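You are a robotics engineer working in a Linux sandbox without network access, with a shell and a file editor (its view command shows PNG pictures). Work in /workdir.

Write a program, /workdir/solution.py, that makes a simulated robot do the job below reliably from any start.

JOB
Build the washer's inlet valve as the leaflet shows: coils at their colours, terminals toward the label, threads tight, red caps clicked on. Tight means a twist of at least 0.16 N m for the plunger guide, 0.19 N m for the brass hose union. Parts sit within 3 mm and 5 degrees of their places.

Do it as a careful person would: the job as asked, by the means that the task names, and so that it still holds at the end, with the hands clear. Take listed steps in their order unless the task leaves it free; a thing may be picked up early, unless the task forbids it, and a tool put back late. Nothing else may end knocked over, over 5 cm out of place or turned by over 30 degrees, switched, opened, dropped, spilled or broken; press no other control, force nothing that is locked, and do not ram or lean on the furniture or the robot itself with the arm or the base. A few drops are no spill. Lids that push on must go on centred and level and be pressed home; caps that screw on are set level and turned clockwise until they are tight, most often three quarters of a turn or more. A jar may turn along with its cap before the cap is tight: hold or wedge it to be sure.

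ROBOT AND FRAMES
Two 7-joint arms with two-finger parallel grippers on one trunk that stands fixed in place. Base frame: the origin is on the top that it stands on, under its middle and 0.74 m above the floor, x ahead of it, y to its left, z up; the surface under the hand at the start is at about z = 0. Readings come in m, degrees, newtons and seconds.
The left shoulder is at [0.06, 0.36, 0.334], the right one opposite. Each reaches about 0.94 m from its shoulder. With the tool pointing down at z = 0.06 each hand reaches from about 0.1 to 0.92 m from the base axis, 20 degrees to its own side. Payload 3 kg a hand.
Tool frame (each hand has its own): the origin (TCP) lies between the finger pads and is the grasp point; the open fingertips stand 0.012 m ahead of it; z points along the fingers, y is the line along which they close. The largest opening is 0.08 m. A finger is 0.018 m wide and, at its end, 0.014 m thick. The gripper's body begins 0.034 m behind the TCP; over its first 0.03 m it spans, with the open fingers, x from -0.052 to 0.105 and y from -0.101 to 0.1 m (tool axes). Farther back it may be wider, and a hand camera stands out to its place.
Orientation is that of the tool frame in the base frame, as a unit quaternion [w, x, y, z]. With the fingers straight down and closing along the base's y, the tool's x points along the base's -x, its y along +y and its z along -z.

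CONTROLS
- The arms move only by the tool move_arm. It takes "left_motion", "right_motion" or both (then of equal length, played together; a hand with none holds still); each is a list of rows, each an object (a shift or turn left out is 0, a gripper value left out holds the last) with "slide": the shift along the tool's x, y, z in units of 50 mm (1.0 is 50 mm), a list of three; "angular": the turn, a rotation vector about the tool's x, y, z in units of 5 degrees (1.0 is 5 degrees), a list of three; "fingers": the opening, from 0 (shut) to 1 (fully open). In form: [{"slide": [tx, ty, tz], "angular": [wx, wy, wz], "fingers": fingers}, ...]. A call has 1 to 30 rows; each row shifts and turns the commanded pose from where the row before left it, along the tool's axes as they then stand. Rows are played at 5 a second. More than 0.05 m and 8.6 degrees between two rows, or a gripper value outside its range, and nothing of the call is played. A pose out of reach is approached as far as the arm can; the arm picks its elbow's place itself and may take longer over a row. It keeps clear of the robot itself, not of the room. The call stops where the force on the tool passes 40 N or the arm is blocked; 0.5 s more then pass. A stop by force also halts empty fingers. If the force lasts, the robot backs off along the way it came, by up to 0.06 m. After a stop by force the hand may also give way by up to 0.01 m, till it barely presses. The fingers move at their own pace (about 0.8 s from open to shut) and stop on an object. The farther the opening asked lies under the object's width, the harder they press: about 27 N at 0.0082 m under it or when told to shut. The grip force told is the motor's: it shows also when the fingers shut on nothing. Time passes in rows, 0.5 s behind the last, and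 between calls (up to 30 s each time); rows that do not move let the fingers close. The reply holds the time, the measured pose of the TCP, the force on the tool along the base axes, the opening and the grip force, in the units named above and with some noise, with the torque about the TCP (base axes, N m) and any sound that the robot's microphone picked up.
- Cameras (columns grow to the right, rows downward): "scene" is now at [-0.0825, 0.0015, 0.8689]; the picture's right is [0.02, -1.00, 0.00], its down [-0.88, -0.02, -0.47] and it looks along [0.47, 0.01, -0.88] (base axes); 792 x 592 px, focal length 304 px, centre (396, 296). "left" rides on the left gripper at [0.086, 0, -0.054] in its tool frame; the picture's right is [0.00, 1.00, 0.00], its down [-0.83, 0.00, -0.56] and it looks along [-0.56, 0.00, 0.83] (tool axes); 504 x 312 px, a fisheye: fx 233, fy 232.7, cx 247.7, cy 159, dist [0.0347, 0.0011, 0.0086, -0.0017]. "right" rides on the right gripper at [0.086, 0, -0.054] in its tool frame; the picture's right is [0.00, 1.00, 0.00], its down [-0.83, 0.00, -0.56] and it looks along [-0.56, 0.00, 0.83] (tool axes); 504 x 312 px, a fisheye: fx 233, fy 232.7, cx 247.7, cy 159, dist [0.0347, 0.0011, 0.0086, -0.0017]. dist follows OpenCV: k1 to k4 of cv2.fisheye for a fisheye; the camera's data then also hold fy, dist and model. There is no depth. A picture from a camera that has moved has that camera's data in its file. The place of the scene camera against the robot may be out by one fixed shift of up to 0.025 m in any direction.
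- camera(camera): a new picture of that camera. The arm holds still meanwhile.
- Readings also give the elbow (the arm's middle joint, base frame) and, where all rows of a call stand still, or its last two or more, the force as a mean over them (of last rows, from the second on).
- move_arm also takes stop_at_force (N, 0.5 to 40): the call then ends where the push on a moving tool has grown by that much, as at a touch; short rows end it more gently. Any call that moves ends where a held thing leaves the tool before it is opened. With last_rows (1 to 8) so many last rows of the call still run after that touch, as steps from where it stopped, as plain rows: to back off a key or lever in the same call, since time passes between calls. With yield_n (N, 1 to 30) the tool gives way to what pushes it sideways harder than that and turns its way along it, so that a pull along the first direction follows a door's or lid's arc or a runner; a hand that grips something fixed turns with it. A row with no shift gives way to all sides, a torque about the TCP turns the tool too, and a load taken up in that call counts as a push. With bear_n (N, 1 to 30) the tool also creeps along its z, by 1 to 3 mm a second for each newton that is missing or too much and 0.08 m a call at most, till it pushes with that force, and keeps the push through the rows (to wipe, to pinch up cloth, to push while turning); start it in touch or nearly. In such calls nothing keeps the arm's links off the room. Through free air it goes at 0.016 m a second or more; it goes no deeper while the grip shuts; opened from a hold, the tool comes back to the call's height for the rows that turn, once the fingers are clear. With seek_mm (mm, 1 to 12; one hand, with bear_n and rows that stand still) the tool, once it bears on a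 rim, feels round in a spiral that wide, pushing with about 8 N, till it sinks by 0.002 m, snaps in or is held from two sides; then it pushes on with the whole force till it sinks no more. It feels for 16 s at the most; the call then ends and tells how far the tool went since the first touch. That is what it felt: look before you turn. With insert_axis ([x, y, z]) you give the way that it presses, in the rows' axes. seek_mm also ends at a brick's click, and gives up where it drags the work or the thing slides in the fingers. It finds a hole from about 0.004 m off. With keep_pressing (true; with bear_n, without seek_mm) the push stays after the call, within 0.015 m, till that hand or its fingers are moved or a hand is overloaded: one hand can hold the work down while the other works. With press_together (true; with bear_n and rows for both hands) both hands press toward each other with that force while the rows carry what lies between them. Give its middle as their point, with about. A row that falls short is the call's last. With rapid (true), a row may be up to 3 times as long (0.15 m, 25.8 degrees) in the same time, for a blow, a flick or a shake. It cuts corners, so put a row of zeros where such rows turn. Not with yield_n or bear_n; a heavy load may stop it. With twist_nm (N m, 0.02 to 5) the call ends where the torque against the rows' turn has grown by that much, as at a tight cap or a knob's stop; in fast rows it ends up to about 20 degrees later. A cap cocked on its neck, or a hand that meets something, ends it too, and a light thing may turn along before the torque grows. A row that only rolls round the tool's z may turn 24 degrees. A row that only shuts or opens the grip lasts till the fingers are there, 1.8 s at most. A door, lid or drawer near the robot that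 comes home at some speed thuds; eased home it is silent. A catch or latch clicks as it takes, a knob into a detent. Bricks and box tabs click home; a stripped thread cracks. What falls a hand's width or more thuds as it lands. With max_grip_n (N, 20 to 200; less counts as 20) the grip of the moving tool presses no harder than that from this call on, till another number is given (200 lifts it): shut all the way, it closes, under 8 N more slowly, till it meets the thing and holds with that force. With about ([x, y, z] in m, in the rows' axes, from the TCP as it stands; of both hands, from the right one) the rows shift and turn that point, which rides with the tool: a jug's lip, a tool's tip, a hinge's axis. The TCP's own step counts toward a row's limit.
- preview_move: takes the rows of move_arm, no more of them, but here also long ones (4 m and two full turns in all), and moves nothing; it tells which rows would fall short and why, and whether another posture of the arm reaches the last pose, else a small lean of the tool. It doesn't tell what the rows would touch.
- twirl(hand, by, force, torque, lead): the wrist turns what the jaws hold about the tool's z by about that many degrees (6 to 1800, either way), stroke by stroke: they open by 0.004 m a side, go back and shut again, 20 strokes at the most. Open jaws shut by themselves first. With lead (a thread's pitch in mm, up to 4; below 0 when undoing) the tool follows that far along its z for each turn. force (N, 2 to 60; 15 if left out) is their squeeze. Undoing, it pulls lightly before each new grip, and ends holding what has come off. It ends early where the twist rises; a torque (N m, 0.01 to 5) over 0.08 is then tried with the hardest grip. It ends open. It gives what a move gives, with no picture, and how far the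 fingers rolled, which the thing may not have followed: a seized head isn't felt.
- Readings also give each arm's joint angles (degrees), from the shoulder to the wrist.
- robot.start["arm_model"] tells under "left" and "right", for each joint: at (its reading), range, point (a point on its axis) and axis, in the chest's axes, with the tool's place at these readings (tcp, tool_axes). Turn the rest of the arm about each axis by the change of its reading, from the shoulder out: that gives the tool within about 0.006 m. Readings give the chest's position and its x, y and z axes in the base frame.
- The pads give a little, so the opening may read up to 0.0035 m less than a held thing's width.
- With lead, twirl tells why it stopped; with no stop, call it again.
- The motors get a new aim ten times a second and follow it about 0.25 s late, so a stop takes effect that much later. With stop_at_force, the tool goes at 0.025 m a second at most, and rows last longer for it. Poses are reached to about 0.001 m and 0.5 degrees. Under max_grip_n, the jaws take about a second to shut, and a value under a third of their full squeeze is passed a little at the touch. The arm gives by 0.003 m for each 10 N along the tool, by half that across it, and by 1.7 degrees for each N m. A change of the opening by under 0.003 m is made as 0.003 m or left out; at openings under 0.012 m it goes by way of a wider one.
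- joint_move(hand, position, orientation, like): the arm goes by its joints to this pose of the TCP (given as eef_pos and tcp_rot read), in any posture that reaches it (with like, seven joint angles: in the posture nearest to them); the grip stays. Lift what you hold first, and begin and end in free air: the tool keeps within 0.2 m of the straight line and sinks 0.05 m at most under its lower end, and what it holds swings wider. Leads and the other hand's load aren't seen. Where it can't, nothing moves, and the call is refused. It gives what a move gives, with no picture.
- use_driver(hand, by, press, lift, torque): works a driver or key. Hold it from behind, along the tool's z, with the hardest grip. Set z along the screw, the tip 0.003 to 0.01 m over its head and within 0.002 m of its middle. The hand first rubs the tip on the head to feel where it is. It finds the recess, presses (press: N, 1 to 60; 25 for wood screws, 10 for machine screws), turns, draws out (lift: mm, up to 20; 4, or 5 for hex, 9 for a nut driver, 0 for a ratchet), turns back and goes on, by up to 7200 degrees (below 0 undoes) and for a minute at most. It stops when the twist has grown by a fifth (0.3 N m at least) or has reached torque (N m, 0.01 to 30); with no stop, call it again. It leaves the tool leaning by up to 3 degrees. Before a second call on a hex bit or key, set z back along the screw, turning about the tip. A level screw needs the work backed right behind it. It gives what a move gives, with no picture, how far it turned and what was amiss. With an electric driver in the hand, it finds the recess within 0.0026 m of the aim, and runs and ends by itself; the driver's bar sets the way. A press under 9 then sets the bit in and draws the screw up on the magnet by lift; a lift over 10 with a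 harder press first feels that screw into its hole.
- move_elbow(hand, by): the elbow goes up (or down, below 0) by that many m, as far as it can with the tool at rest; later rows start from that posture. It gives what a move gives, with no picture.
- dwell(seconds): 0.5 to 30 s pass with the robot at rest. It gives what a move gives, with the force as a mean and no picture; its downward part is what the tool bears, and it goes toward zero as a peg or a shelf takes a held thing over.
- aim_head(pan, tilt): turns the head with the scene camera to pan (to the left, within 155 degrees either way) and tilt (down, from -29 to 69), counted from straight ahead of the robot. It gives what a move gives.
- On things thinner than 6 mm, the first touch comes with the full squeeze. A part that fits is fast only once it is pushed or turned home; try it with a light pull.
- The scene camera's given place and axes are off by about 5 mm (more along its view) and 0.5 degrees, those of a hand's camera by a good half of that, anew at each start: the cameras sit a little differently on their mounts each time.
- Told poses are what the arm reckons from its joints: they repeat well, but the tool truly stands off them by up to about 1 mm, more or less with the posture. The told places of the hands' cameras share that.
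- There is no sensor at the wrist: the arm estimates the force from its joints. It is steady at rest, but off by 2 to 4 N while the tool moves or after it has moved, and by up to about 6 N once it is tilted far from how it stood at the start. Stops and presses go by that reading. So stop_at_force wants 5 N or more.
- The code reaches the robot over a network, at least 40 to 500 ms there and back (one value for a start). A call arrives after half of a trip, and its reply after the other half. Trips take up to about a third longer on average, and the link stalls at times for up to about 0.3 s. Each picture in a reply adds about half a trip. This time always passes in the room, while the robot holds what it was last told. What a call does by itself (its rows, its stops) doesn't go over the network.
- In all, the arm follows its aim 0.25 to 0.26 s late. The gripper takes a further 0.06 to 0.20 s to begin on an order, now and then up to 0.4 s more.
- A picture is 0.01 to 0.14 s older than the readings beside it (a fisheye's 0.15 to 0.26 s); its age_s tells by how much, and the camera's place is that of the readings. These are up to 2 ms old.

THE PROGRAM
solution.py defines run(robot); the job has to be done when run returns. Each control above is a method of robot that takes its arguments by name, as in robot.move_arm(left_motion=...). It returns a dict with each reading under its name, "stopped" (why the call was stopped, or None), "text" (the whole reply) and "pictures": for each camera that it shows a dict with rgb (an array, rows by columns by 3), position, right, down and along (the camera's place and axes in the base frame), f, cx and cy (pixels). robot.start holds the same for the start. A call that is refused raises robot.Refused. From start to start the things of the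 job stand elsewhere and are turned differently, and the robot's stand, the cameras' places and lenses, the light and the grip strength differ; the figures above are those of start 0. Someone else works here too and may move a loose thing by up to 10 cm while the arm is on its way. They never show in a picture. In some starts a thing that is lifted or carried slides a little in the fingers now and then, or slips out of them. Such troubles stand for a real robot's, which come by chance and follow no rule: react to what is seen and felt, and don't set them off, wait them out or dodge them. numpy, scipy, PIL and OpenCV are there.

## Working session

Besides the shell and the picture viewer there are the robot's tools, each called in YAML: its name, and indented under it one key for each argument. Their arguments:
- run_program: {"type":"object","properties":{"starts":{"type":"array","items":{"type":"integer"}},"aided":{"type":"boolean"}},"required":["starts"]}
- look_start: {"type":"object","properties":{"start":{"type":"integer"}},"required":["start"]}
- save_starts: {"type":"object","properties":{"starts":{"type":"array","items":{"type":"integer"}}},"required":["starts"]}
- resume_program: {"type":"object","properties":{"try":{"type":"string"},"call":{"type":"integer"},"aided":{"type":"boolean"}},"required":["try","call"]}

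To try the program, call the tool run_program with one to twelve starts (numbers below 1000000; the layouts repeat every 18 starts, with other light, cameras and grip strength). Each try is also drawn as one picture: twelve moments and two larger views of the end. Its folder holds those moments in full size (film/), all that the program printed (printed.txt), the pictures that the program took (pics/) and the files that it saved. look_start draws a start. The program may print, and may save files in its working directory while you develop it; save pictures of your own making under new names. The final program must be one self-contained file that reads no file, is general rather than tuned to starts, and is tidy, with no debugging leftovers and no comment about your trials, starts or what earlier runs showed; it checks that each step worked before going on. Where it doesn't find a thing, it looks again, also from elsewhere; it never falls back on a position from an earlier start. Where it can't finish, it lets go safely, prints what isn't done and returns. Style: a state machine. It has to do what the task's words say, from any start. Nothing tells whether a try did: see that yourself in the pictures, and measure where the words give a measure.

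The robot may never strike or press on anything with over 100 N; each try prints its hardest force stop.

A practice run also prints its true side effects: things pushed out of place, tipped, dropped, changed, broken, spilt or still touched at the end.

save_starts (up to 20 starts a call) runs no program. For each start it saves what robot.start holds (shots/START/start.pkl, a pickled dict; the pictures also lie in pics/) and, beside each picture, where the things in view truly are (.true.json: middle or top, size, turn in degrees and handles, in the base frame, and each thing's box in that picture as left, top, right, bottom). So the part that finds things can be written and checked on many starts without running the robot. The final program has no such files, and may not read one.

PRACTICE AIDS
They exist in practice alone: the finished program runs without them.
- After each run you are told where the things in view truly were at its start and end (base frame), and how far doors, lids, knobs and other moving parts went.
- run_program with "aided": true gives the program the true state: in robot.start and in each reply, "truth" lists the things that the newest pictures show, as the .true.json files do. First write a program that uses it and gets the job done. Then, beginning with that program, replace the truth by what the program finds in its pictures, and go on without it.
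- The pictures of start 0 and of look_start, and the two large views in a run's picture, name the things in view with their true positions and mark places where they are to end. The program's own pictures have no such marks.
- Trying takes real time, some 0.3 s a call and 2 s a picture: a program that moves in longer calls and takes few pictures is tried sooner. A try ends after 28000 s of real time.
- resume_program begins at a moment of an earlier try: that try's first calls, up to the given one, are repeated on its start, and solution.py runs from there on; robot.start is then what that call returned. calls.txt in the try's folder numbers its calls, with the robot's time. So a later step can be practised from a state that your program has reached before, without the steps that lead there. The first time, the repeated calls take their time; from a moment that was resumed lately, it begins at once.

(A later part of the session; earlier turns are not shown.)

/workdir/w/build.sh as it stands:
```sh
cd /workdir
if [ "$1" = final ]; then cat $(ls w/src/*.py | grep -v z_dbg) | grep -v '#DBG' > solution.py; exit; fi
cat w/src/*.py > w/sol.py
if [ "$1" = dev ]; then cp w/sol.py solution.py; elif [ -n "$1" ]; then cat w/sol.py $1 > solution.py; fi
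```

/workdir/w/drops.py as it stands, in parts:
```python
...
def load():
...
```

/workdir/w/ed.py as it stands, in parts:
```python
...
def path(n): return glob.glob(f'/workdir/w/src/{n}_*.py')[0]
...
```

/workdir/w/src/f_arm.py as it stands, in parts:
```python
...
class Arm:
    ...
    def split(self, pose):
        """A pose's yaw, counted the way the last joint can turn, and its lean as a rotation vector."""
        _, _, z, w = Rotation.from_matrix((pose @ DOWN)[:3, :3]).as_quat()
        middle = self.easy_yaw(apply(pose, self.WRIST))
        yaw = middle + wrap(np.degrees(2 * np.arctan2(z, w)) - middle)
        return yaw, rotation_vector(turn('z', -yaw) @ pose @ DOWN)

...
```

```bash
cd /workdir; ls runs/059_start87 runs/059_start87/pics | head -400 | tr '\n' ' '; wc -l runs/059_start87/calls.txt
```

```text
runs/059_start87: calls.txt film film.png pics printed.txt solution.py  runs/059_start87/pics: 000_left.json 000_left.png 000_right.json 000_right.png 000_scene.json 000_scene.png 001_scene.json 001_scene.png 011_scene.json 011_scene.png 016_scene.json 016_scene.png 022_scene.json 022_scene.png 028_right.json 028_right.png 032_right.json 032_right.png 035_right.json 035_right.png 039_right.json 039_right.png 042_right.json 042_right.png 047_right.json 047_right.png 051_right.json 051_right.png 055_right.json 055_right.png 061_right.json 061_right.png 064_right.json 064_right.png 068_right.json 068_right.png 072_right.json 072_right.png 075_right.json 075_right.png 079_right.json 079_right.png 085_right.json 085_right.png 090_right.json 090_right.png 093_right.json 093_right.png 097_right.json 097_right.png 1002_right.json 1002_right.png 109_right.json 109_right.png 113_right.json 113_right.png 117_right.json 117_right.png 120_right.json 120_right.png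 128_right.json 128_right.png 134_right.json 134_right.png 138_right.json 138_right.png 141_right.json 141_right.png 145_right.json 145_right.png 153_right.json 153_right.png 159_right.json 159_right.png 163_right.json 163_right.png 167_right.json 167_right.png 170_right.json 170_right.png 178_right.json 178_right.png 183_right.json 183_right.png 188_right.json 188_right.png 191_right.json 191_right.png 194_right.json 194_right.png 202_right.json 202_right.png 208_right.json 208_right.png 212_right.json 212_right.png 215_right.json 215_right.png 218_right.json 218_right.png 226_right.json 226_right.png 231_right.json 231_right.png 236_right.json 236_right.png 239_right.json 239_right.png 242_right.json 242_right.png 250_right.json 250_right.png 255_right.json 255_right.png 260_right.json 260_right.png 263_right.json 263_right.png 266_right.json 266_right.png 275_right.json 275_right.png 345_right.json 345_right.png 351_right.json 351_right.png 355_right.json 355_right.png 358_right.json 358_right.png 361_right.json 361_right.png 370_right.json 370_right.png 438_right.json 438_right.png 443_right.json 443_right.png 448_right.json 448_right.png 451_right.json 451_right.png 454_right.json 454_right.png 462_right.json 462_right.png 530_right.json 530_right.png 535_right.json 535_right.png 540_right.json 540_right.png 543_right.json 543_right.png 546_right.json 546_right.png 549_right.json 549_right.png 553_right.json 553_right.png 557_right.json 557_right.png 562_right.json 562_right.png 566_right.json 566_right.png 572_right.json 572_right.png 576_right.json 576_right.png 580_right.json 580_right.png 585_right.json 585_right.png 590_right.json 590_right.png 595_right.json 595_right.png 599_right.json 599_right.png 602_right.json 602_right.png 605_right.json 605_right.png 613_right.json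 613_right.png 617_right.json 617_right.png 622_right.json 622_right.png 626_right.json 626_right.png 630_right.json 630_right.png 633_right.json 633_right.png 641_right.json 641_right.png 650_right.json 650_right.png 654_right.json 654_right.png 661_right.json 661_right.png 665_right.json 665_right.png 668_right.json 668_right.png 672_right.json 672_right.png 680_right.json 680_right.png 684_right.json 684_right.png 691_right.json 691_right.png 695_right.json 695_right.png 698_right.json 698_right.png 701_right.json 701_right.png 709_right.json 709_right.png 714_right.json 714_right.png 721_right.json 721_right.png 725_right.json 725_right.png 728_right.json 728_right.png 731_right.json 731_right.png 739_right.json 739_right.png 743_right.json 743_right.png 750_right.json 750_right.png 754_right.json 754_right.png 757_right.json 757_right.png 760_right.json 760_right.png 765_right.json 765_right.png 770_right.json 770_right.png 774_right.json 774_right.png 779_right.json 779_right.png 783_right.json 783_right.png 786_right.json 786_right.png 789_right.json 789_right.png 796_right.json 796_right.png 801_right.json 801_right.png 805_right.json 805_right.png 809_right.json 809_right.png 812_right.json 812_right.png 821_right.json 821_right.png 826_right.json 826_right.png 830_right.json 830_right.png 833_right.json 833_right.png 836_right.json 836_right.png 843_right.json 843_right.png 848_right.json 848_right.png 852_right.json 852_right.png 855_right.json 855_right.png 858_right.json 858_right.png 863_right.json 863_right.png 868_right.json 868_right.png 873_right.json 873_right.png 877_right.json 877_right.png 880_right.json 880_right.png 883_right.json 883_right.png 890_right.json 890_right.png 895_right.json 895_right.png 899_right.json 899_right.png 902_right.json 902_right.png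 905_right.json 905_right.png 910_right.json 910_right.png 914_right.json 914_right.png 939 runs/059_start87/calls.txt
```

```bash
cd /workdir; sed -n 590,790p runs/059_start87/calls.txt | cut -c1-110 | grep -n "camera\|bear\|seek" | head -80; cat w/m.py; sed -n 430,468p w/src/i_job.py
```

```text
3:592 1236.4 s camera
7:596 1243.8 s camera
14:603 1252.3 s camera
18:607 1257.3 s camera
21:610 1260.3 s camera
24:613 1267.2 s camera
32:621 1284.0 s camera
36:625 1291.2 s camera
43:632 1299.4 s camera
47:636 1304.0 s camera
50:639 1306.8 s camera
53:642 1313.7 s camera
61:650 1330.7 s camera
65:654 1338.1 s camera
72:661 1346.2 s camera
76:665 1350.8 s camera
79:668 1353.5 s camera
82:671 1360.4 s camera
90:679 1377.5 s camera
94:683 1384.4 s camera
101:690 1392.5 s camera
105:694 1397.1 s camera
108:697 1399.9 s camera
111:700 1406.7 s camera
115:704 1413.9 s camera
120:709 1432.5 s camera
124:713 1439.5 s camera
129:718 1446.7 s camera
133:722 1451.5 s camera
136:725 1454.3 s camera
139:728 1460.2 s camera
146:735 1473.4 s camera
151:740 1479.3 s camera
155:744 1484.3 s camera
158:747 1487.2 s camera
161:750 1492.5 s camera
170:759 1508.7 s camera
175:764 1515.4 s camera
179:768 1520.4 s camera
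182:771 1523.4 s camera
185:774 1527.3 s camera
192:781 1539.9 s camera
197:786 1547.6 s camera
201:790 1552.4 s camera
import sys,cv2,numpy as np,glob
def tile(ims,cols):
    h=max(i.shape[0] for i in ims);w=max(i.shape[1] for i in ims)
    t=[np.pad(i,((0,h-i.shape[0]+2),(0,w-i.shape[1]+2),(0,0))) for i in ims]
    while len(t)%cols: t.append(t[0]*0)
    return np.vstack([np.hstack(t[i:i+cols]) for i in range(0,len(t),cols)])
cols=int(sys.argv[1]);w=int(sys.argv[2])
ims=[cv2.imread(f) for f in sys.argv[3:]]
cv2.imwrite('/workdir/w/a.png',tile([cv2.resize(i,None,fx=w/i.shape[1],fy=w/i.shape[1],interpolation=cv2.INTER_AREA) for i in ims],cols))
        return State.CHECK

    def let_go(self):
        self.hold = None
        self.arm.fingers(self.plan.width + 6)
        self.arm.rise(self.plan.overlap + 25)

    def set_down(self):
        """Puts the part down. Unless it was upright all along, it is then looked for anew."""
        plan, part = self.plan, self.plan.part
        self.carry(shift(z=2) @ plan.target)
        self.look_in_hand()
        self.arm.lower(shift(z=4) @ plan.target @ inverse(self.hold), 2)
        self.sink(shift(z=1) @ plan.target, 5)
        part.pose = shift(*(self.arm.pose @ self.hold - plan.target)[:2, 3]) @ plan.target
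        self.lose(part.middle)
        if part.upright and part.shape is part.kind.shape:
            self.bench.loose.append(part)
        self.let_go()
        return State.CHOOSE

    def seated(self, height):
        """The part if it shows at its place with its foot at that height, if need be from other sides too; else None."""
        bench, kind = self.bench, self.plan.part.kind
        due = self.seat(self.plan.place, height, self.valve)
        self.arm.fingers(60)
        views, others = [self.arm.look()], bench.others()
        for yaw in (0, -70, 70, None):
            part = Thing(kind.shape, due)
            fit_height(part, views, np.arange(-4, 13, 1.0), others)
            fit(part, views, [0.5, 0.5, 1.5, 0, 0, 3 * bool(kind.sides)], others)
            say('   check', rate_edges(views, part, others), rate(views, part, others), six(due, part.pose))  #DBG
            snap('check', views[-1], [part, *others[:1 + len(bench.fitted)]], part.middle, 90, 2)  #DBG
            if rate_edges(views, part, others) > 0.33 and apart(part.pose, due) < 1.5 and -3.5 < part.pose[2, 3] - height < 2:
                return part
            if yaw is not None:
                views += bench.look_at(part.middle, 130, yaw, unlike=views)
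        return None
```

```bash
cd /workdir; P=runs/059_start87/pics; python3 w/m.py 3 504 $P/613_right.png $P/617_right.png $P/641_right.png $P/650_right.png $P/654_right.png $P/680_right.png $P/684_right.png $P/709_right.png $P/714_right.png $P/739_right.png $P/743_right.png $P/765_right.png; grep -n "def rate\b" -A28 w/src/*.py | cut -d- -f3- ; grep -n "def fallen_coil_shape" -B22 -A22 w/src/c_models.py
```

```text
w/src/d_view.py:258:def rate(views, thing, others=()):
    """How well the views show a thing where it is."""
    return scan(views, thing.shape, attitude(thing.pose), thing.pose[None, :3, 3], others)[0]


def rate_edges(views, thing, others=()):
    return rate(views, Thing(thing.shape.bare, thing.pose), others)


def fit_height(thing, views, rises, others=()):
    """Moves a thing up by that one of the rises at which it shows best, if it does so clearly."""
    moved = [Thing(thing.shape, shift(z=rise) @ thing.pose) for rise in (0, *rises)]
    scores = [rate(views, guess, others) + rate_edges(views, guess, others) for guess in moved]
    say('   rises', np.round(100 * np.array(scores)).astype(int)) if max(scores) > 1.15 * scores[0] else None  #DBG
    if max(scores) > 1.25 * scores[0] + 0.1:
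        thing.pose = moved[np.argmax(scores)].pose


def is_gone(view, thing, others, reach, share):
    """Whether more than that share of a thing should show, and it doesn't within reach pixels."""
    scores, sight = view.match(thing, others, grid((-reach, -reach), (reach, reach), 1)[:, :2])
    say('   neighbour', thing.kind.name, scores.max(), sight.min()) if sight.min() > share and scores.max() < 0.2 else None  #DBG
    return sight.min() > share and scores.max() < 0.11


def spot(views, shape, attitudes, places, count=1, others=(), twins=(np.eye(4),), spread=None):
    """The likeliest poses of a shape that stands at one of the places, as pairs of a score and a thing.

    twins are the turns of the shape that leave it looking nearly the same."""
32-    return shape
33-
34-
35-def lettering_shape():
36-    """Lines that cover the valve's label."""
37-    shape = Shape(6.0)
38-    for x in np.arange(-95, -81, 0.8):
39-        shape.line((x, -109, 13), (x, 109, 13))
40-    return shape
41-
42-
43-def coil_shape(colour):
44-    """The origin is under the bore; the terminals point toward -x."""
45-    shape = Shape(1.5).box((-18, 18), (-18, 18), (0, 26), edges='all').ring(8.3, 26).patch(disc(14, 26), colour)
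46-    shape.patch(list(itertools.product((18,), (-12, 0, 12), (8, 18))), colour)
47-    shape.patch(list(itertools.product((-6, 0, 6), (-18, 18), (10, 17))), 'dull')
48-    shape.box((-23, -18), (-11, 11), (6, 20), 'dark', edges=None)
49-    for y in (-5, 5):
50-        shape.box((-31, -23), (y - 0.5, y + 0.5), (11, 16), edges=None).patch([(x, y, 16) for x in (-26, -28, -30)], 'glint')
51-    return shape
52-
53-
54:def fallen_coil_shape(colour):
55-    """A coil as it looks from all sides, whichever of its ends is which."""
56-    shape = Shape(1.8).box((-18, 18), (-18, 18), (0, 26), edges='all')
57-    for z in (0, 26):
58-        shape.ring(8.3, z).patch(Shape.circle(14, z, (0, 0), 11)[0], colour)
59-    for x, y in itertools.product((-11, 11), (-18, 18)):
60-        shape.line((x, y, 2), (x, y, 24))
61-    shape.patch([(x, y, z) for x, y in ((18, -9), (18, 0), (18, 9), (-18, -15), (-18, 15)) for z in (8, 18)], colour)
62-    shape.box((-23, -18), (-11, 11), (4, 22), edges=None).box((-31, -23), (-5.5, 5.5), (7, 19), edges=None)
63-    shape.middle = np.array([0.0, 0.0, 13.0])
64-    return shape.patch([(-23, -9, 13), (-23, 9, 13), (-21, -11, 13), (-21, 11, 13)], 'black')
65-
66-
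67-def bar_shape():
68-    shape = Shape(2.0).box((-14.2, 14.2), (-112.2, 112.2), (0, 5))
69-    shape.patch(list(itertools.product((-11, 11), range(-105, 106, 10), (5,))), 'bright')
70-    for y in SEAT_Y:
71-        shape.ring(8.3, 5, (0, y))
72-    for y in POST_Y:
73-        shape.ring(3.8, 5, (0, y))
74-    return shape
75-
76-
```

View /workdir/w/a.png

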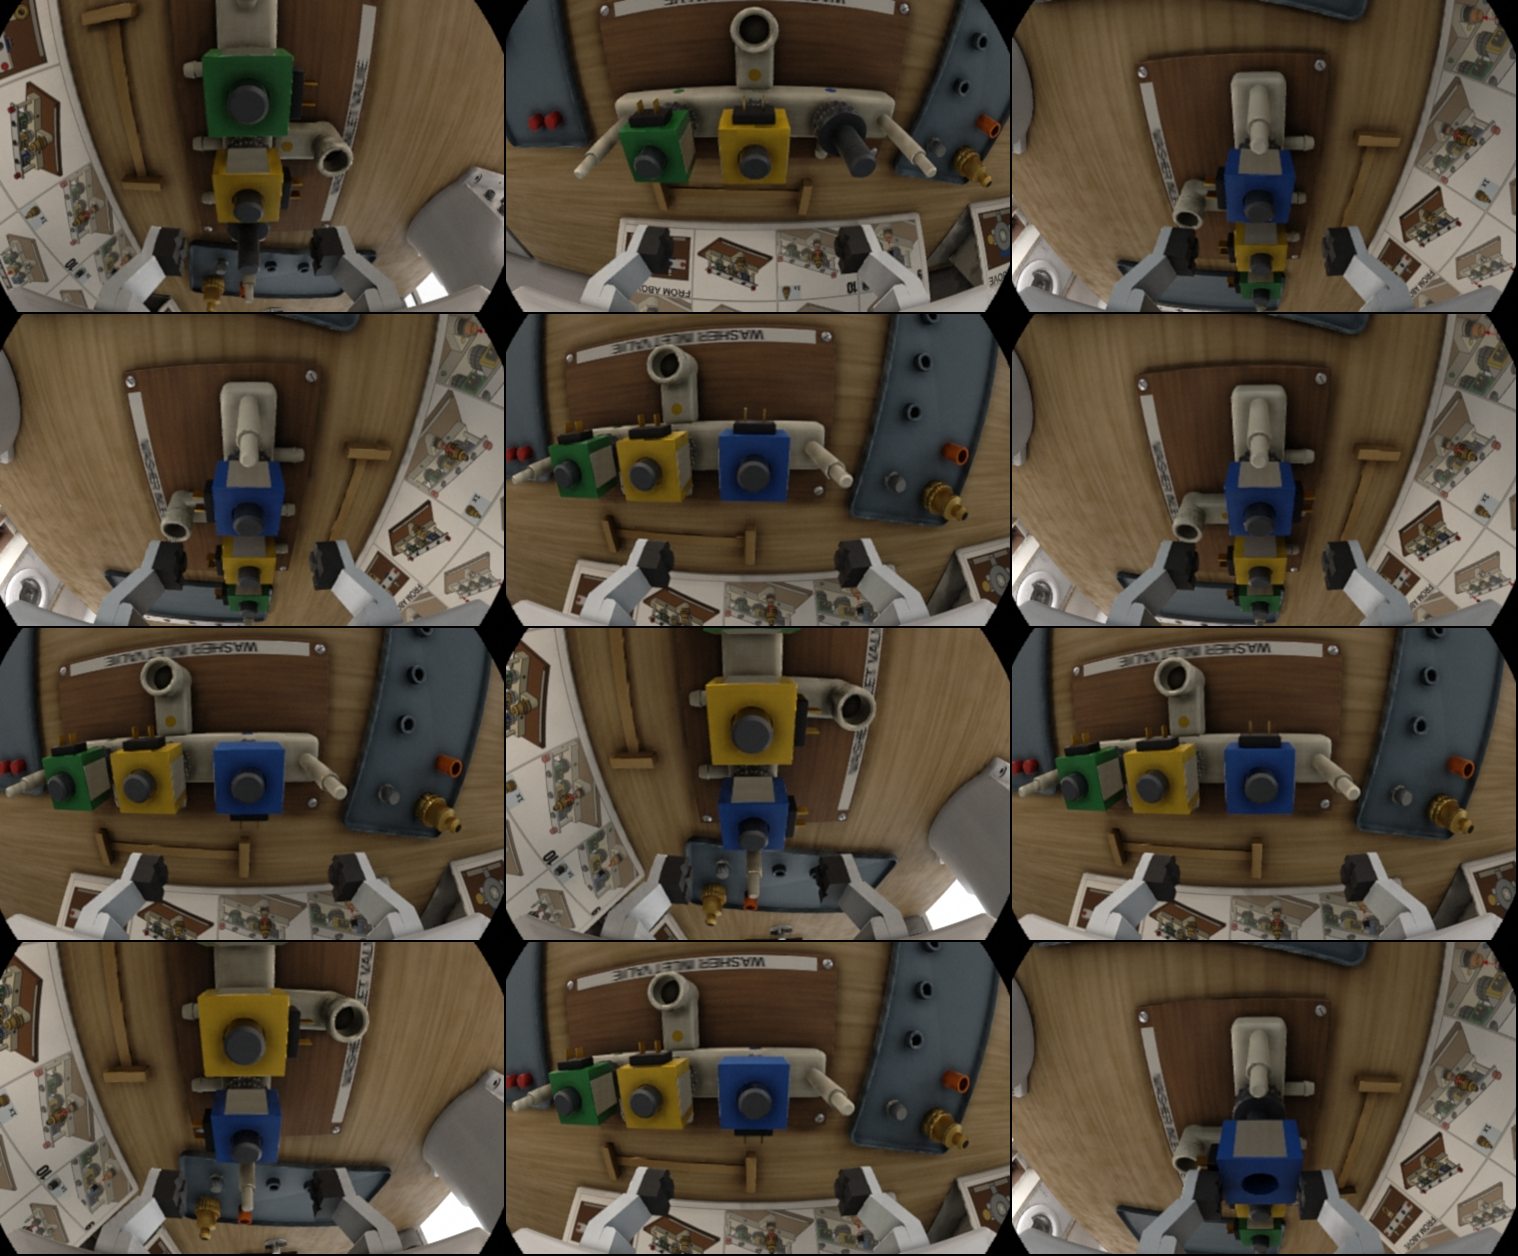

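```bash
cd /workdir; cat w/st.py | head -60; cat w/t59.py | head -60; sed -n 1,257p w/src/d_view.py
```

```text
import os,sys,glob,re,time;os.environ['DEV']='1';os.chdir('/workdir')
exec(open('/workdir/w/sol.py').read())
class R: start={};Refused=Exception
def state(f):
    job=Job(Counted(R));st=dev_load(job,f);return job,st
def relief_png(rel,name='w/a.png',marks=()):
    g=rel.grids[0].astype(float)/10
    im=cv2.applyColorMap(np.clip(np.sqrt(g/270)*255,0,255).astype(np.uint8),cv2.COLORMAP_VIRIDIS)
    for p in marks: cv2.circle(im,(int(p[1]-Relief.ORIGIN[1]),int(p[0]-Relief.ORIGIN[0])),2,(0,0,255),-1)
    im=im[::-1,::-1][:, 350:1750].copy()
    if name: cv2.imwrite(name,im)
    return im
s=open('/workdir/w/mock.py').read().replace("orient_coil=lambda v,c:c;","orient_coil=lambda v,c:c;_aim=aim_coil;FLAG=[1]\ndef aim_coil(v,c,k,o,m=1):\n    _aim(v,c,k,o,m);return Thing(FALLEN[k][0],c.pose@turn('z',90*(m>1 and bool(FLAG) and FLAG.pop())))\n").replace("(a[0].startswith('!!') or 'lean 0>0' not in a[4])","(a[0].startswith('!!') or 'coil' in a[0])")
exec(s)


# ---------------------------------------------------------------- seeing

def ramp(value, zero, one):
    return np.clip((value - zero) / (one - zero), 0, 1)


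# The hue of each paint, its leeway, and the saturations between which it begins to count.
HUES = {'red': (-3, 16, 0.25, 0.5), 'orange': (-39, 14, 0.36, 0.55), 'brass': (-72, 11, 0.3, 0.48),
        'yellow': (-81, 12, 0.55, 0.85), 'green': (-148, 28, 0.12, 0.4), 'blue': (132, 28, 0.2, 0.45),
        'bench': (-60, 22, 0.04, 0.12), 'tray': (141, 35, 0.04, 0.1)}


class View:
    """A picture with its camera.

    mount is the camera's true pose in its told one, white is how it shows white; covers are things that block it."""

    def __init__(self, picture, mount=None, white=1.0, covers=()):
        axes = np.array([picture['right'], picture['down'], picture['along']], float).T
        self.told = shift(*np.array(picture['position']) * 1000)
        self.told[:3, :3] = Rotation.from_matrix(axes).as_matrix()
        self.remount(np.eye(4) if mount is None else mount)
        self.white, self.covers = white, list(covers)
        self.focal = np.array([picture['f'], picture.get('fy', picture['f'])])
        self.centre = np.array([picture['cx'], picture['cy']])
        self.dist = np.array(picture['dist']) if picture.get('model') == 'fisheye' else None
        self.range = 1200 if self.dist is None else 200
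        self.rgb = np.asarray(picture['rgb'])
        self.size = np.array(self.rgb.shape[1::-1])
        self._maps = {}

    def remount(self, mount):
        self.pose = self.told @ mount
        self.eye = self.pose[:3, 3]

    def rebalance(self, white):
        self.white, self._maps = white, {}

    def pixels(self, local):
        """Where points given in the camera's axes show."""
        off = np.hypot(local[..., 0], local[..., 1]) + 1e-9
        if self.dist is None:
            scale = 1 / np.maximum(local[..., 2], 1e-3)
        else:
            angle = np.arctan2(off, local[..., 2])
            scale = angle * (1 + angle ** 2 * np.polyval(self.dist[::-1], np.minimum(angle, 1.4) ** 2)) / off
        return local[..., :2] * scale[..., None] * self.focal + self.centre

    def project(self, points):
        return self.pixels((np.asarray(points, float) - self.eye) @ self.pose[:3, :3])

    def shows(self, pixels, border=3):
        inside = np.all((pixels >= border) & (pixels <= self.size - 1 - border), axis=-1)
        return inside if self.dist is None else inside & (length(pixels - self.centre) < 1.15 * self.focal[0])

    def map(self, name):
        """A picture derived from this one: 'tone', 'grain' or the likeness to a paint."""
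        if name not in self._maps:
            self._maps[name] = self._derive(name).astype(np.float32)
        return self._maps[name]

    def _derive(self, name):
        if name == 'rgb':
            return self.rgb
        if name == 'clear':
            mask = np.zeros(self.rgb.shape[:2], np.uint8)
            for corners in (solid for cover in self.covers for solid in cover.solids()):
                cv2.fillConvexPoly(mask, cv2.convexHull(np.round(self.project(corners)).astype(np.int32)), 1)
            return self.shows(np.dstack(np.indices(mask.shape)[::-1])) & (cv2.dilate(mask, np.ones((3, 3))) == 0)
        if name == 'tone':
            return np.log(cv2.GaussianBlur(self.rgb.astype(np.float32), (0, 0), 0.6) + 25)
        if name == 'grain':
            gx, gy = (cv2.Scharr(self.map('tone'), cv2.CV_32F, *order, scale=1 / 32) for order in ((1, 0), (0, 1)))
            xx, yy, xy = (cv2.GaussianBlur((a * b).mean(2), (0, 0), 0.6) for a, b in ((gx, gx), (gy, gy), (gx, gy)))
            return np.dstack([xx - yy, 2 * xy]) / (xx + yy + 0.025 ** 2)[..., None]
        if name == 'plain':
            return ramp(length(self.map('grain')), 0.75, 0.35)
        if name == 'lighter':
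            tone = self.map('tone').mean(2)
            return tone - cv2.GaussianBlur(tone, (0, 0), 15)
        if name == 'light':
            return ramp(self.map('lighter'), -0.1, 0.25)
        if name == 'dark':
            return ramp(self.map('lighter'), 0.1, -0.25)
        if name == 'glint':
            red = self.map('tone')[..., 0]
            return ramp(cv2.dilate(red - cv2.medianBlur(red, 5), np.ones((3, 3))), 0.04, 0.15)
        if name == 'chroma':
            logs = np.log(cv2.GaussianBlur(self.rgb.astype(np.float32), (0, 0), 0.9) / self.white + 10)
            return logs[..., ::2] - logs[..., 1:2]
        chroma = self.map('chroma')
        if name == 'grey':
            return ramp(length(chroma - (-0.03, 0.05)), 0.16, 0.07)
        if name == 'dull':
            return ramp(length(chroma), 0.45, 0.25)
        if name == 'black':
            return ramp(length(chroma), 0.55, 0.3) * self.map('dark')
        if name == 'bright':
            return self.map('grey') * self.map('light')
        hue, leeway, pale, full = HUES[name]
        off = wrap(np.degrees(np.arctan2(chroma[..., 1], chroma[..., 0])) - hue)
        return ramp(np.abs(off), 1.6 * leeway, 0.6 * leeway) * ramp(length(chroma), pale, full)

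    def discount(self, things):
        """Wipes out the edges of things that are known, so that they are not taken for those of another."""
        known = np.zeros(self.rgb.shape[:2], np.uint8)
        for thing in things:
            rows, pixels, normals = self.edges(thing, [other for other in things if other is not thing])
            reach = 0.6 * thing.shape.spacing * self.focal[0] / length(apply(thing.pose, rows[:, :3]) - self.eye)
            along = normals[:, ::-1] * (1, -1) * reach[:, None]
            strokes = np.stack([pixels - along, pixels + along], axis=1)[self.shows(pixels)]
            cv2.polylines(known, np.round(strokes).astype(np.int32), False, 1, 2)
        self.map('grain')[known > 0] = 0

    def ignore(self, points):
        """Takes the picture to be blocked where the points show."""
        pixels, blocked = self.project(points), np.zeros(self.rgb.shape[:2], np.uint8)
        blocked[tuple(np.round(pixels[self.shows(pixels, 0)]).astype(int).T[::-1])] = 1
        self.map('clear')[cv2.dilate(blocked, np.ones((5, 5))) > 0] = 0

    def sample(self, name, pixels):
        count = pixels.size // 2
        table = np.zeros((count // 512 + 1, 512, 2), np.float32)
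        table.reshape(-1, 2)[:count] = pixels.reshape(-1, 2)
        values = cv2.remap(self.map(name), table, None, cv2.INTER_LINEAR)
        return values.reshape(-1, *values.shape[2:])[:count].reshape(pixels.shape[:-1] + values.shape[2:])

    def visible(self, thing, rows, others=()):
        """The rows (points first) of a thing that show, with their pixels."""
        rows = rows[~thing.shape.hides(rows[:, :3], apply(inverse(thing.pose), self.eye))]
        for other in others:
            rows = rows[~other.hides(apply(thing.pose, rows[:, :3]), self.eye)]
        return rows, self.project(apply(thing.pose, rows[:, :3]))

    def edges(self, thing, others=()):
        """The visible edge rows of a thing, with their pixels and their normals in the picture."""
        rows, pixels = self.visible(thing, thing.shape.outline(apply(inverse(thing.pose), self.eye)), others)
        along = self.project(apply(thing.pose, rows[:, :3] + 0.1 * rows[:, 3:6])) - pixels
        return rows, pixels, along[:, ::-1] * (1, -1) / (length(along)[:, None] + 1e-9)

    def match(self, thing, others=(), offsets=np.zeros((1, 2))):
        """How well a thing's edges and paints agree with the picture when moved by each offset in pixels.

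        Gives the scores, from 0 to 1, and the share of the thing that the others and the covers leave in sight."""
        rows, pixels, normals = self.edges(thing, others)
        if len(rows) < 8:
            return np.zeros((2, len(offsets)))
        share = len(rows) / len(self.visible(thing, thing.shape.outline(apply(inverse(thing.pose), self.eye)))[0])

        def mean(name, at, factors=None):
            some = np.s_[::1 + len(at) // (40 if factors is None else 100)]
            spots = offsets[:, None] + at[some]
            values = self.sample(name, spots)
            values = values if factors is None else np.einsum('npk,pk->np', values, factors[some])
            clear = self.sample('clear', spots)
            return (values * clear).sum(1) / (clear.sum(1) + 1e-3), clear.mean(1)

        doubled = np.column_stack([normals[:, 0] ** 2 - normals[:, 1] ** 2, 2 * normals[:, 0] * normals[:, 1]])
        edge, clear = mean('grain', pixels, doubled)
        skin, spots = self.visible(thing, thing.shape.skin[thing.shape.skin[:, 3] >= 0], others)
        paints = [mean(thing.shape.paints[int(number)], spots[skin[:, 3] == number]) for number in np.unique(skin[:, 3])]
        paint = np.prod([0.1 + 0.9 * (1 - (1 - value) * (seen > 0.1)) for value, seen in paints], axis=0)
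        return np.maximum(edge, 0) * paint ** (1 / max(len(paints), 1)), share * clear

    def trace(self, thing, others, reach):
        """Pairs each edge point of a thing with the picture's edge within reach pixels across it.

        Gives the edge rows, the pixels found, the normals and a weight for each."""
        rows, pixels, normals = self.edges(thing, others)
        rows, pixels, normals = (array[self.shows(pixels)] for array in (rows, pixels, normals))
        if not len(rows):
            return rows, pixels, normals, np.zeros(0)
        steps = np.arange(-np.ceil(reach) - 1, np.ceil(reach) + 1.1, 0.5)
        across = pixels[:, None] + steps[:, None] * normals[:, None]
        along = 0.7 * normals[:, None, ::-1] * (1, -1)
        colour = sum(self.sample('rgb', across + side * along) for side in (-1, 0, 1)) / 3
        slope = length(colour[:, 2:] - colour[:, :-2])
        before, here, after = slope[:, :-2], slope[:, 1:-1], slope[:, 2:]
        offset = steps[2:-2] + 0.25 * np.clip((before - after) / np.minimum(before - 2 * here + after, -1e-6), -1, 1)
        contrast = here / (colour.mean((1, 2))[:, None] + 25)
        merit = np.sqrt(contrast) * np.exp(-(offset / reach) ** 2) * (here >= before) * (here >= after)
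        best = np.arange(len(rows)), merit.argmax(1)
        weight = (merit[best] > 0) * contrast[best] ** 2 / (contrast[best] ** 2 + 0.1 ** 2)
        return rows, pixels + offset[best][:, None] * normals, normals, weight


def fit(thing, views, spread, others=(), reaches=(3, 2, 1.2, 1.2), pivot=None, mount=None, seeds=None):
    """Moves a thing onto its edges in the views.

    spread tells how far it is likely to be off along and about the axes of pivot, or else of the base. With mount, the
    camera's mount is fitted too, and given back. seeds are the thing as each view alone shows it: the first edges are
    taken from them."""
    spread = np.concatenate([spread, [3, 3, 4, 0.4, 0.4, 0.4] if mount is not None else np.zeros(6)])
    free, step = np.flatnonzero(spread), np.zeros(12)
    start, pivot = thing.pose, shift(*thing.pose[:3, 3]) if pivot is None else pivot

    def place(step):
        thing.pose = pivot @ nudge(step[:6]) @ inverse(pivot) @ start
        if mount is not None:
            for view in views:
                view.remount(mount @ nudge(step[6:]))

    def errors(step):
        place(step)
        return np.concatenate([np.sum((view.project(apply(thing.pose, rows[:, :3])) - found) * normals, axis=1)
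                               for view, (rows, found, normals, _) in zip(views, traces)])

    for reach in reaches:
        traces = [view.trace(seed, [*others, *view.covers], 1.5 if seeds else reach)
                  for view, seed in zip(views, seeds or itertools.repeat(thing))]
        seeds = None
        weight = np.concatenate([trace[3] for trace in traces])
        error = errors(step)
        slopes = np.column_stack([(errors(step + 0.01 * np.eye(12)[k]) - error) / 0.01 for k in free])
        change = np.zeros(len(free))
        for _ in range(6):
            weighted = slopes.T * weight / (1 + ((error + slopes @ change) / (0.5 * reach)) ** 2)
            change = -np.linalg.solve(weighted @ slopes + np.diag(spread[free] ** -2.0),
                                      weighted @ error + step[free] / spread[free] ** 2)
        step[free] += change
        place(step)
    return None if mount is None else mount @ nudge(step[6:])


def grid(low, high, step):
    """Level points between two corners."""
    return np.dstack(np.meshgrid(*(np.arange(a, b + step / 2, step) for a, b in zip(low, high)), 0.0)).reshape(-1, 3)


def scan(views, shape, turned, places, others=()):
    """Scores a shape that is turned so at each of the places. Near views count for more."""
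    total, weights = np.zeros((2, len(places)))
    middle = apply(turned, shape.middle)
    painted = apply(turned, shape.skin[shape.skin[:, 3] == (0 if shape.paints else -1), :3])
    for view in views:
        pixels, distance = view.project(places + middle), length(places + middle - view.eye)
        seen = np.flatnonzero(view.shows(pixels, 6) & (distance < 2 * view.range))
        if not len(seen):
            continue
        probes = view.project(places[seen, None] + painted[np.linspace(0, len(painted) - 1, 6).astype(int)])
        likely = seen[view.sample(shape.paints[0], probes).max(1) > 0.2] if shape.paints else seen
        score, sight = np.zeros((2, len(places)))
        sight[seen] = view.sample('clear', probes).mean(1)
        cells = np.floor((pixels[likely] - pixels[seen].mean(0)) / 24 + 0.5) @ (1, 1000)
        for cell in np.unique(cells):
            group = likely[cells == cell]
            centre = places[group].mean(0)
            score[group], sight[group] = view.match(Thing(shape, shift(*centre) @ turned), others,
                                                    pixels[group] - view.project(centre + middle))
        weight = sight ** 2 * (distance / view.range) ** -3
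        total += weight * score
        weights += weight
    return total / (weights + 0.05)
```

```bash
cd /workdir; grep -n "def look_at" -A32 w/src/h_bench.py; grep -n "white" w/src/[e-i]*.py; grep -n "FALLEN" w/src/*.py; grep -n "COILS\|Kind(" w/src/c_models.py; grep -n "def look\b" -A14 w/src/f_arm.py; cat runs/059_start87/pics/654_right.json
```

```text
254:    def look_at(self, target, distance, yaw=0.0, tilt=0.0, unlike=()):
255-        """A picture of a point, taken as nearly as may be at that yaw and tilt, and from elsewhere than the views in unlike."""
256-        relief, options = self.relief(), []
257-        for turned, tilted, more in itertools.product(range(-180, 180, 15), (-20, 0, 15, 30, 50), (0, 40, 80)):
258-            pose = viewpoint(target, distance + more, yaw + turned, tilted)
259-            if relief.room(shift(z=-12) @ pose, 80) == 6:
260-                spacing = min((length((apply(pose, LENS) - view.eye)[:2]) for view in unlike), default=distance) / distance
261-                cost = abs(turned) + 2 * abs(tilted - tilt) + more + 400 * max(0, 0.6 - spacing)
262-                options += [(cost + 150 * arm.strain(pose) + 250 * (arm is not self.arm), arm, pose)
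263-                            for arm in self.able() if arm.strain(pose) < 0.8]
264-        for _, arm, pose in sorted(options, key=lambda option: option[0])[:8]:
265-            self.use(arm)
266-            if arm.opening < 70:
267-                arm.fingers(80)
268-            with contextlib.suppress(Trouble):
269-                self.travel(arm, pose)
270-                return [arm.look()]
271-        return []
272-
273-    def look_round(self, target, distance, yaws, tilt=0.0):
274-        """Pictures of a point from several sides, without the things that are known and what lies beyond the free bench."""
275-        views = []
276-        for yaw in sorted(wrap(np.array(yaws))):
277-            views += self.look_at(target, distance, yaw, tilt, views)
278-        for view in views:
279-            view.discount([*self.others(), *self.stands, Thing(LETTERING, self.valve.pose)])
280-            view.ignore(Relief.points(2)[self.ground[::2, ::2] > 0])
281-        return views
282-
283-    def surface(self, centre, radius, step):
284-        """The points round a centre on which a stray part might rest."""
285-        points = centre * (1, 1, 0) + grid((-radius, -radius), (radius, radius), step)
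286-        points = points[(length((points - centre)[:, :2]) <= radius) & (np.abs(apply(inverse(self.valve.pose), points)[:, 1]) < 430)]
w/src/f_arm.py:25:        self.mount, self.white, self.valve = None, 1.0, None      # known once its camera is calibrated
w/src/f_arm.py:54:        return View(picture, self.mount, self.white, [Thing(fingers_shape(self.opening), self.pose)])
w/src/g_find.py:13:def label_white(views, valve):
w/src/g_find.py:14:    """How the views show the white of the valve's label."""
w/src/h_bench.py:246:        arm.valve, arm.white = valve.pose, label_white(views, valve)
w/src/h_bench.py:248:            view.rebalance(arm.white)
w/src/c_models.py:138:FALLEN = {
w/src/g_find.py:95:    shape, tilts = FALLEN[kind]
w/src/g_find.py:109:        shape, twins = kind.shape if standing else FALLEN[kind][0], kind.twins[:4 if kind.sides == 4 else 1]
w/src/g_find.py:121:    twins = [Thing(FALLEN[kind][0], coil.pose @ twin) for twin in kind.twins]
w/src/z_dbg.py:35:    t.update({'S'+s.name:s for s in State});t.update({k.name+' fallen':v[0] for k,v in FALLEN.items() if v[0] is not k.shape})
119:DIAPHRAGM = Kind('diaphragm', Shape(0.8).patch(disc(6.4, 14), 'bright').cone(10, (0, 2), rims=(1,))
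121:PLUNGER = Kind('plunger', Shape(0.8).cone(5, (0, 33.4), rims=(1,)).cone((5, 4.1), (33.4, 34.6), rims=(1,))
123:GUIDE = Kind('plunger guide', Shape(1.2).cone(7.85, (21, 57), 'grey').patch(disc(12.5, 21), 'grey')
125:COILS = {colour: Kind(f'{colour} coil', coil_shape(colour), 0.2, 36, 23, 99, 63, 63, sides=4) for colour in COLOURS}
126:BAR = Kind('clamp bar', bar_shape(), 0.2, 28.4, 1, 105, 89, 89, sides=2)
127:CAP = Kind('red cap', Shape(0.8).cone(7.85, (0, 15), 'red').patch(disc(4, 15), 'red'), 0.2, 15.7, 4, 105, 94, 94)
128:LIMITER = Kind('flow limiter', Shape(0.8).cone(9.2, (0, 25), 'orange').ring(6.7, 25, paint='dark')
130:STRAINER = Kind('strainer', Shape(0.8).cone(6, (0, 6), rims=()).cone(9.2, (6, 7.5), rims=(1,))
132:UNION = Kind('hose union', Shape(1.2).cone(17.4, (0, 19), 'brass').cone(13, (19, 39), 'brass', rims=(1,))
148:    **{coil: (fallen_coil_shape(colour), (0, 90)) for colour, coil in COILS.items()}}
155:    steps += [[(COILS[colour], seat) for colour, seat in zip(colours, seats)], [(BAR, (0, 0))], [(CAP, (0, y)) for y in POST_Y]]
52:    def look(self):
53-        picture = self.robot.camera(camera=self.side)['pictures'][self.side]
54-        return View(picture, self.mount, self.white, [Thing(fingers_shape(self.opening), self.pose)])
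55-
56-    def spoke(self, pose):
57-        """The level way from the shoulder to the wrist."""
58-        return apply(pose, self.WRIST)[:2] - self.shoulder
59-
60-    def posture(self, pose):
61-        """With the elbow up: the distance from the shoulder to the wrist's middle, which lies 88 mm off the tool's axis,
62-        and how far the wrist is bent backward."""
63-        way = (apply(pose, self.WRIST) - (*self.shoulder, 334)) @ pose[:3, :3]
64-        way[:2] *= 1 - 88 / length(way[:2])
65-        span, way = length(way), pose[:3, :3] @ way
66-        fold = np.degrees(np.arccos(np.clip((span ** 2 + self.FOREARM ** 2 - self.UPPER_ARM ** 2) / (2 * span * self.FOREARM), -1, 1)))
{"position": [0.3287, -0.4417, 0.2024], "right": [0.0039, 1.0, -0.0038], "down": [0.945, -0.0024, 0.3272], "along": [0.3272, -0.0048, -0.945], "f": 233.0, "cx": 247.7, "cy": 159.0, "fy": 232.7, "dist": [0.0347, 0.0011, 0.0086, -0.0017], "model": "fisheye", "age_s": 0.177}
```

```bash
cd /workdir; bash w/build.sh >/dev/null; grep -n "def viewpoint" -A8 w/src/*.py | cut -d- -f3-; sed -n 13,20p w/src/g_find.py; cat > w/t60.py <<'E'
exec(open('/workdir/w/st.py').read())
import json,pickle
from PIL import Image
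out=[]
for f in sorted(glob.glob('runs/05[89]_*/pics/*_right.json')+glob.glob('runs/05[89]_*/pics/*_left.json')):
    j=json.load(open(f));e=np.array(j['position'])*1000;a=np.array(j['along'])
    for d in (130,170):
        p=e+d*a
        if 72<p[2]<83 and -0.96<a[2]<-0.92 and a[0]>0.25: out.append((f,d,p));break
print(len(out))
for f,d,p in out: print(f,d,p.round())
pickle.dump(out,open('w/t60.pkl','wb'))
E
python3 w/t60.py
```

```text
w/src/e_room.py:16:def viewpoint(target, distance, yaw, tilt):
    pose = tool_pose((0, 0, 0), yaw, tilt)
    return shift(*target - apply(pose, LENS + distance * GAZE)) @ pose


def fingers_shape(opening):
    shape = Shape(1.0)
    for side in (-1, 1):
        for inner, outer, z in ((0, 14.5, (3, 12)), (0, 17, (-5, 3)), (5, 21.5, (-14, -5)), (8, 27, (-34, -14))):
def label_white(views, valve):
    """How the views show the white of the valve's label."""
    points = np.array([[-88, side * y, 12.3] for side in (-1, 1) for y in range(70, 105, 3)], float)
    colours = np.vstack([view.sample('rgb', pixels[view.shows(pixels)])
                         for view in views for pixels in [view.visible(valve, points, view.covers)[1]]])
    return np.median(colours / (colours.mean(1, keepdims=True) + 1e-6), 0)


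18
runs/058_start79/pics/215_left.json 130 [342.  65.  73.]
runs/058_start80/pics/271_right.json 130 [345. -64.  72.]
runs/058_start81/pics/233_right.json 130 [348. -12.  74.]
runs/058_start82/pics/458_right.json 170 [358.  35.  72.]
runs/059_start84/pics/215_left.json 130 [343.  65.  73.]
runs/059_start85/pics/779_left.json 170 [172. -67.  72.]
runs/059_start85/pics/877_left.json 170 [174. -23.  73.]
runs/059_start85/pics/940_right.json 170 [168. -72.  72.]
runs/059_start87/pics/064_right.json 130 [ 315. -252.   72.]
runs/059_start87/pics/202_right.json 130 [ 343. -436.   73.]
runs/059_start87/pics/654_right.json 130 [ 371. -442.   80.]
runs/059_start87/pics/684_right.json 130 [ 373. -442.   80.]
runs/059_start87/pics/714_right.json 130 [ 372. -443.   80.]
runs/059_start87/pics/743_right.json 130 [ 372. -443.   79.]
runs/059_start87/pics/774_right.json 130 [ 372. -442.   80.]
runs/059_start88/pics/608_right.json 130 [ 374. -443.   79.]
runs/059_start88/pics/850_right.json 130 [ 319. -499.   73.]
runs/059_start88/pics/954_right.json 130 [ 319. -500.   74.]
```

```bash
cd /workdir; cat runs/059_start87/pics/617_right.json; echo; cat runs/059_start87/pics/580_right.json; echo;  cat > w/t60.py <<'E'
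exec(open('/workdir/w/st.py').read())
import json,pickle
from PIL import Image
out=[]
for f in sorted(glob.glob('runs/05[89]_*/pics/*_right.json')+glob.glob('runs/05[89]_*/pics/*_left.json')):
    j=json.load(open(f));e=np.array(j['position'])*1000;a=np.array(j['along'])
    for d in (130,170,210):
        p=e+d*a
        if 73.5<p[2]<81 and int(os.path.basename(f).split('_')[0])>480 and 335<p[0]<385: out.append((f,d,p,a));break
print(len(out))
for f,d,p,a in out: print(f,d,p.round(),a.round(2))
pickle.dump(out,open('w/t60.pkl','wb'))
E
python3 w/t60.py
```

```text
{"position": [0.2981, -0.4999, 0.192], "right": [0.0068, 1.0, -0.0047], "down": [0.8268, -0.003, 0.5625], "along": [0.5625, -0.0076, -0.8268], "f": 233.0, "cx": 247.7, "cy": 159.0, "fy": 232.7, "dist": [0.0347, 0.0011, 0.0086, -0.0017], "model": "fisheye", "age_s": 0.174}
{"position": [0.364, -0.4719, 0.1666], "right": [1.0, 0.0058, 0.0014], "down": [0.004, -0.8282, 0.5605], "along": [0.0044, -0.5604, -0.8282], "f": 233.0, "cx": 247.7, "cy": 159.0, "fy": 232.7, "dist": [0.0347, 0.0011, 0.0086, -0.0017], "model": "fisheye", "age_s": 0.181}
48
runs/058_start77/pics/669_right.json 130 [364. -72.  74.] [-0.   0.6 -0.8]
runs/058_start77/pics/689_left.json 130 [363.  15.  77.] [ 0.  -0.6 -0.8]
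runs/058_start77/pics/696_left.json 130 [364.  15.  78.] [ 0.  -0.6 -0.8]
runs/058_start78/pics/646_left.json 130 [363.  14.  78.] [ 0.  -0.6 -0.8]
runs/058_start78/pics/653_left.json 130 [363.  14.  78.] [ 0.  -0.6 -0.8]
runs/058_start78/pics/669_left.json 130 [373. 111.  80.] [-0.4 -0.4 -0.8]
runs/058_start79/pics/585_left.json 130 [365.  17.  78.] [ 0.  -0.5 -0.8]
runs/058_start79/pics/785_left.json 130 [365.  73.  74.] [-0.  -0.5 -0.8]
runs/058_start79/pics/800_left.json 130 [365.  15.  77.] [ 0.  -0.6 -0.8]
runs/058_start79/pics/807_left.json 130 [364.  16.  77.] [-0.  -0.6 -0.8]
runs/058_start79/pics/824_left.json 130 [376. 111.  80.] [-0.5 -0.3 -0.8]
runs/058_start79/pics/850_left.json 130 [ 376. -100.   81.] [-0.6  0.  -0.8]
runs/058_start80/pics/481_left.json 170 [340. -65.  74.] [ 0.2  0.1 -1. ]
runs/058_start80/pics/688_right.json 130 [366. -73.  74.] [-0.   0.6 -0.8]
runs/058_start80/pics/703_right.json 130 [364. -14.  77.] [ 0.   0.6 -0.8]
runs/058_start80/pics/711_right.json 130 [366. -13.  79.] [ 0.   0.6 -0.8]
runs/058_start81/pics/568_right.json 170 [ 356. -116.   74.] [ 0.6  0.  -0.8]
runs/058_start81/pics/803_left.json 130 [364.  11.  76.] [-0.  -0.6 -0.8]
runs/058_start81/pics/810_left.json 130 [365.  12.  78.] [ 0.  -0.6 -0.8]
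runs/058_start81/pics/825_left.json 130 [364. 113.  81.] [-0.  -0.6 -0.8]
runs/058_start81/pics/847_left.json 130 [ 377. -101.   80.] [-0.6 -0.1 -0.8]
runs/058_start82/pics/646_left.json 130 [364. 112.  77.] [-0.  -0.6 -0.8]
runs/058_start82/pics/653_left.json 130 [363. 112.  77.] [-0.  -0.6 -0.8]
runs/058_start82/pics/693_left.json 130 [354.   0.  81.] [ 0.6 -0.1 -0.8]
runs/059_start83/pics/707_left.json 130 [365.  14.  75.] [-0.  -0.6 -0.8]
runs/059_start83/pics/714_left.json 130 [366.  13.  78.] [ 0.  -0.6 -0.8]
runs/059_start84/pics/660_left.json 130 [364.  15.  76.] [ 0.  -0.6 -0.8]
runs/059_start84/pics/667_left.json 130 [364.  15.  77.] [ 0.  -0.6 -0.8]
runs/059_start84/pics/705_left.json 130 [ 350. -101.   80.] [ 0.6 -0.  -0.8]
runs/059_start85/pics/1035_right.json 130 [365. -14.  77.] [ 0.   0.6 -0.8]
runs/059_start85/pics/1042_right.json 130 [366. -13.  78.] [-0.   0.6 -0.8]
runs/059_start85/pics/1057_right.json 130 [354.  99.  81.] [ 0.6  0.1 -0.8]
runs/059_start86/pics/687_left.json 130 [364.  14.  76.] [ 0.  -0.6 -0.8]
runs/059_start86/pics/694_left.json 130 [365.  16.  77.] [ 0.  -0.6 -0.8]
runs/059_start86/pics/734_left.json 130 [ 380. -104.   81.] [-0.5  0.1 -0.8]
runs/059_start87/pics/546_right.json 170 [ 375. -780.   74.] [-0.2  0.5 -0.8]
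runs/059_start87/pics/654_right.json 130 [ 371. -442.   80.] [ 0.3 -0.  -0.9]
runs/059_start87/pics/684_right.json 130 [ 373. -442.   80.] [ 0.3 -0.  -0.9]
runs/059_start87/pics/709_right.json 130 [ 364. -458.   74.] [ 0.   0.6 -0.8]
runs/059_start87/pics/714_right.json 130 [ 372. -443.   80.] [ 0.3 -0.  -0.9]
runs/059_start87/pics/739_right.json 130 [ 364. -457.   74.] [ 0.   0.6 -0.8]
runs/059_start87/pics/743_right.json 130 [ 372. -443.   79.] [ 0.3 -0.  -0.9]
runs/059_start87/pics/774_right.json 130 [ 372. -442.   80.] [ 0.3 -0.  -0.9]
runs/059_start87/pics/789_right.json 130 [ 364. -487.   76.] [-0.  -0.6 -0.8]
runs/059_start87/pics/796_right.json 130 [ 365. -488.   79.] [ 0.  -0.6 -0.8]
runs/059_start88/pics/608_right.json 130 [ 374. -443.   79.] [ 0.3 -0.  -0.9]
runs/059_start88/pics/623_right.json 130 [ 364. -513.   76.] [ 0.   0.6 -0.8]
runs/059_start88/pics/630_right.json 130 [ 365. -513.   78.] [-0.   0.6 -0.8]
```

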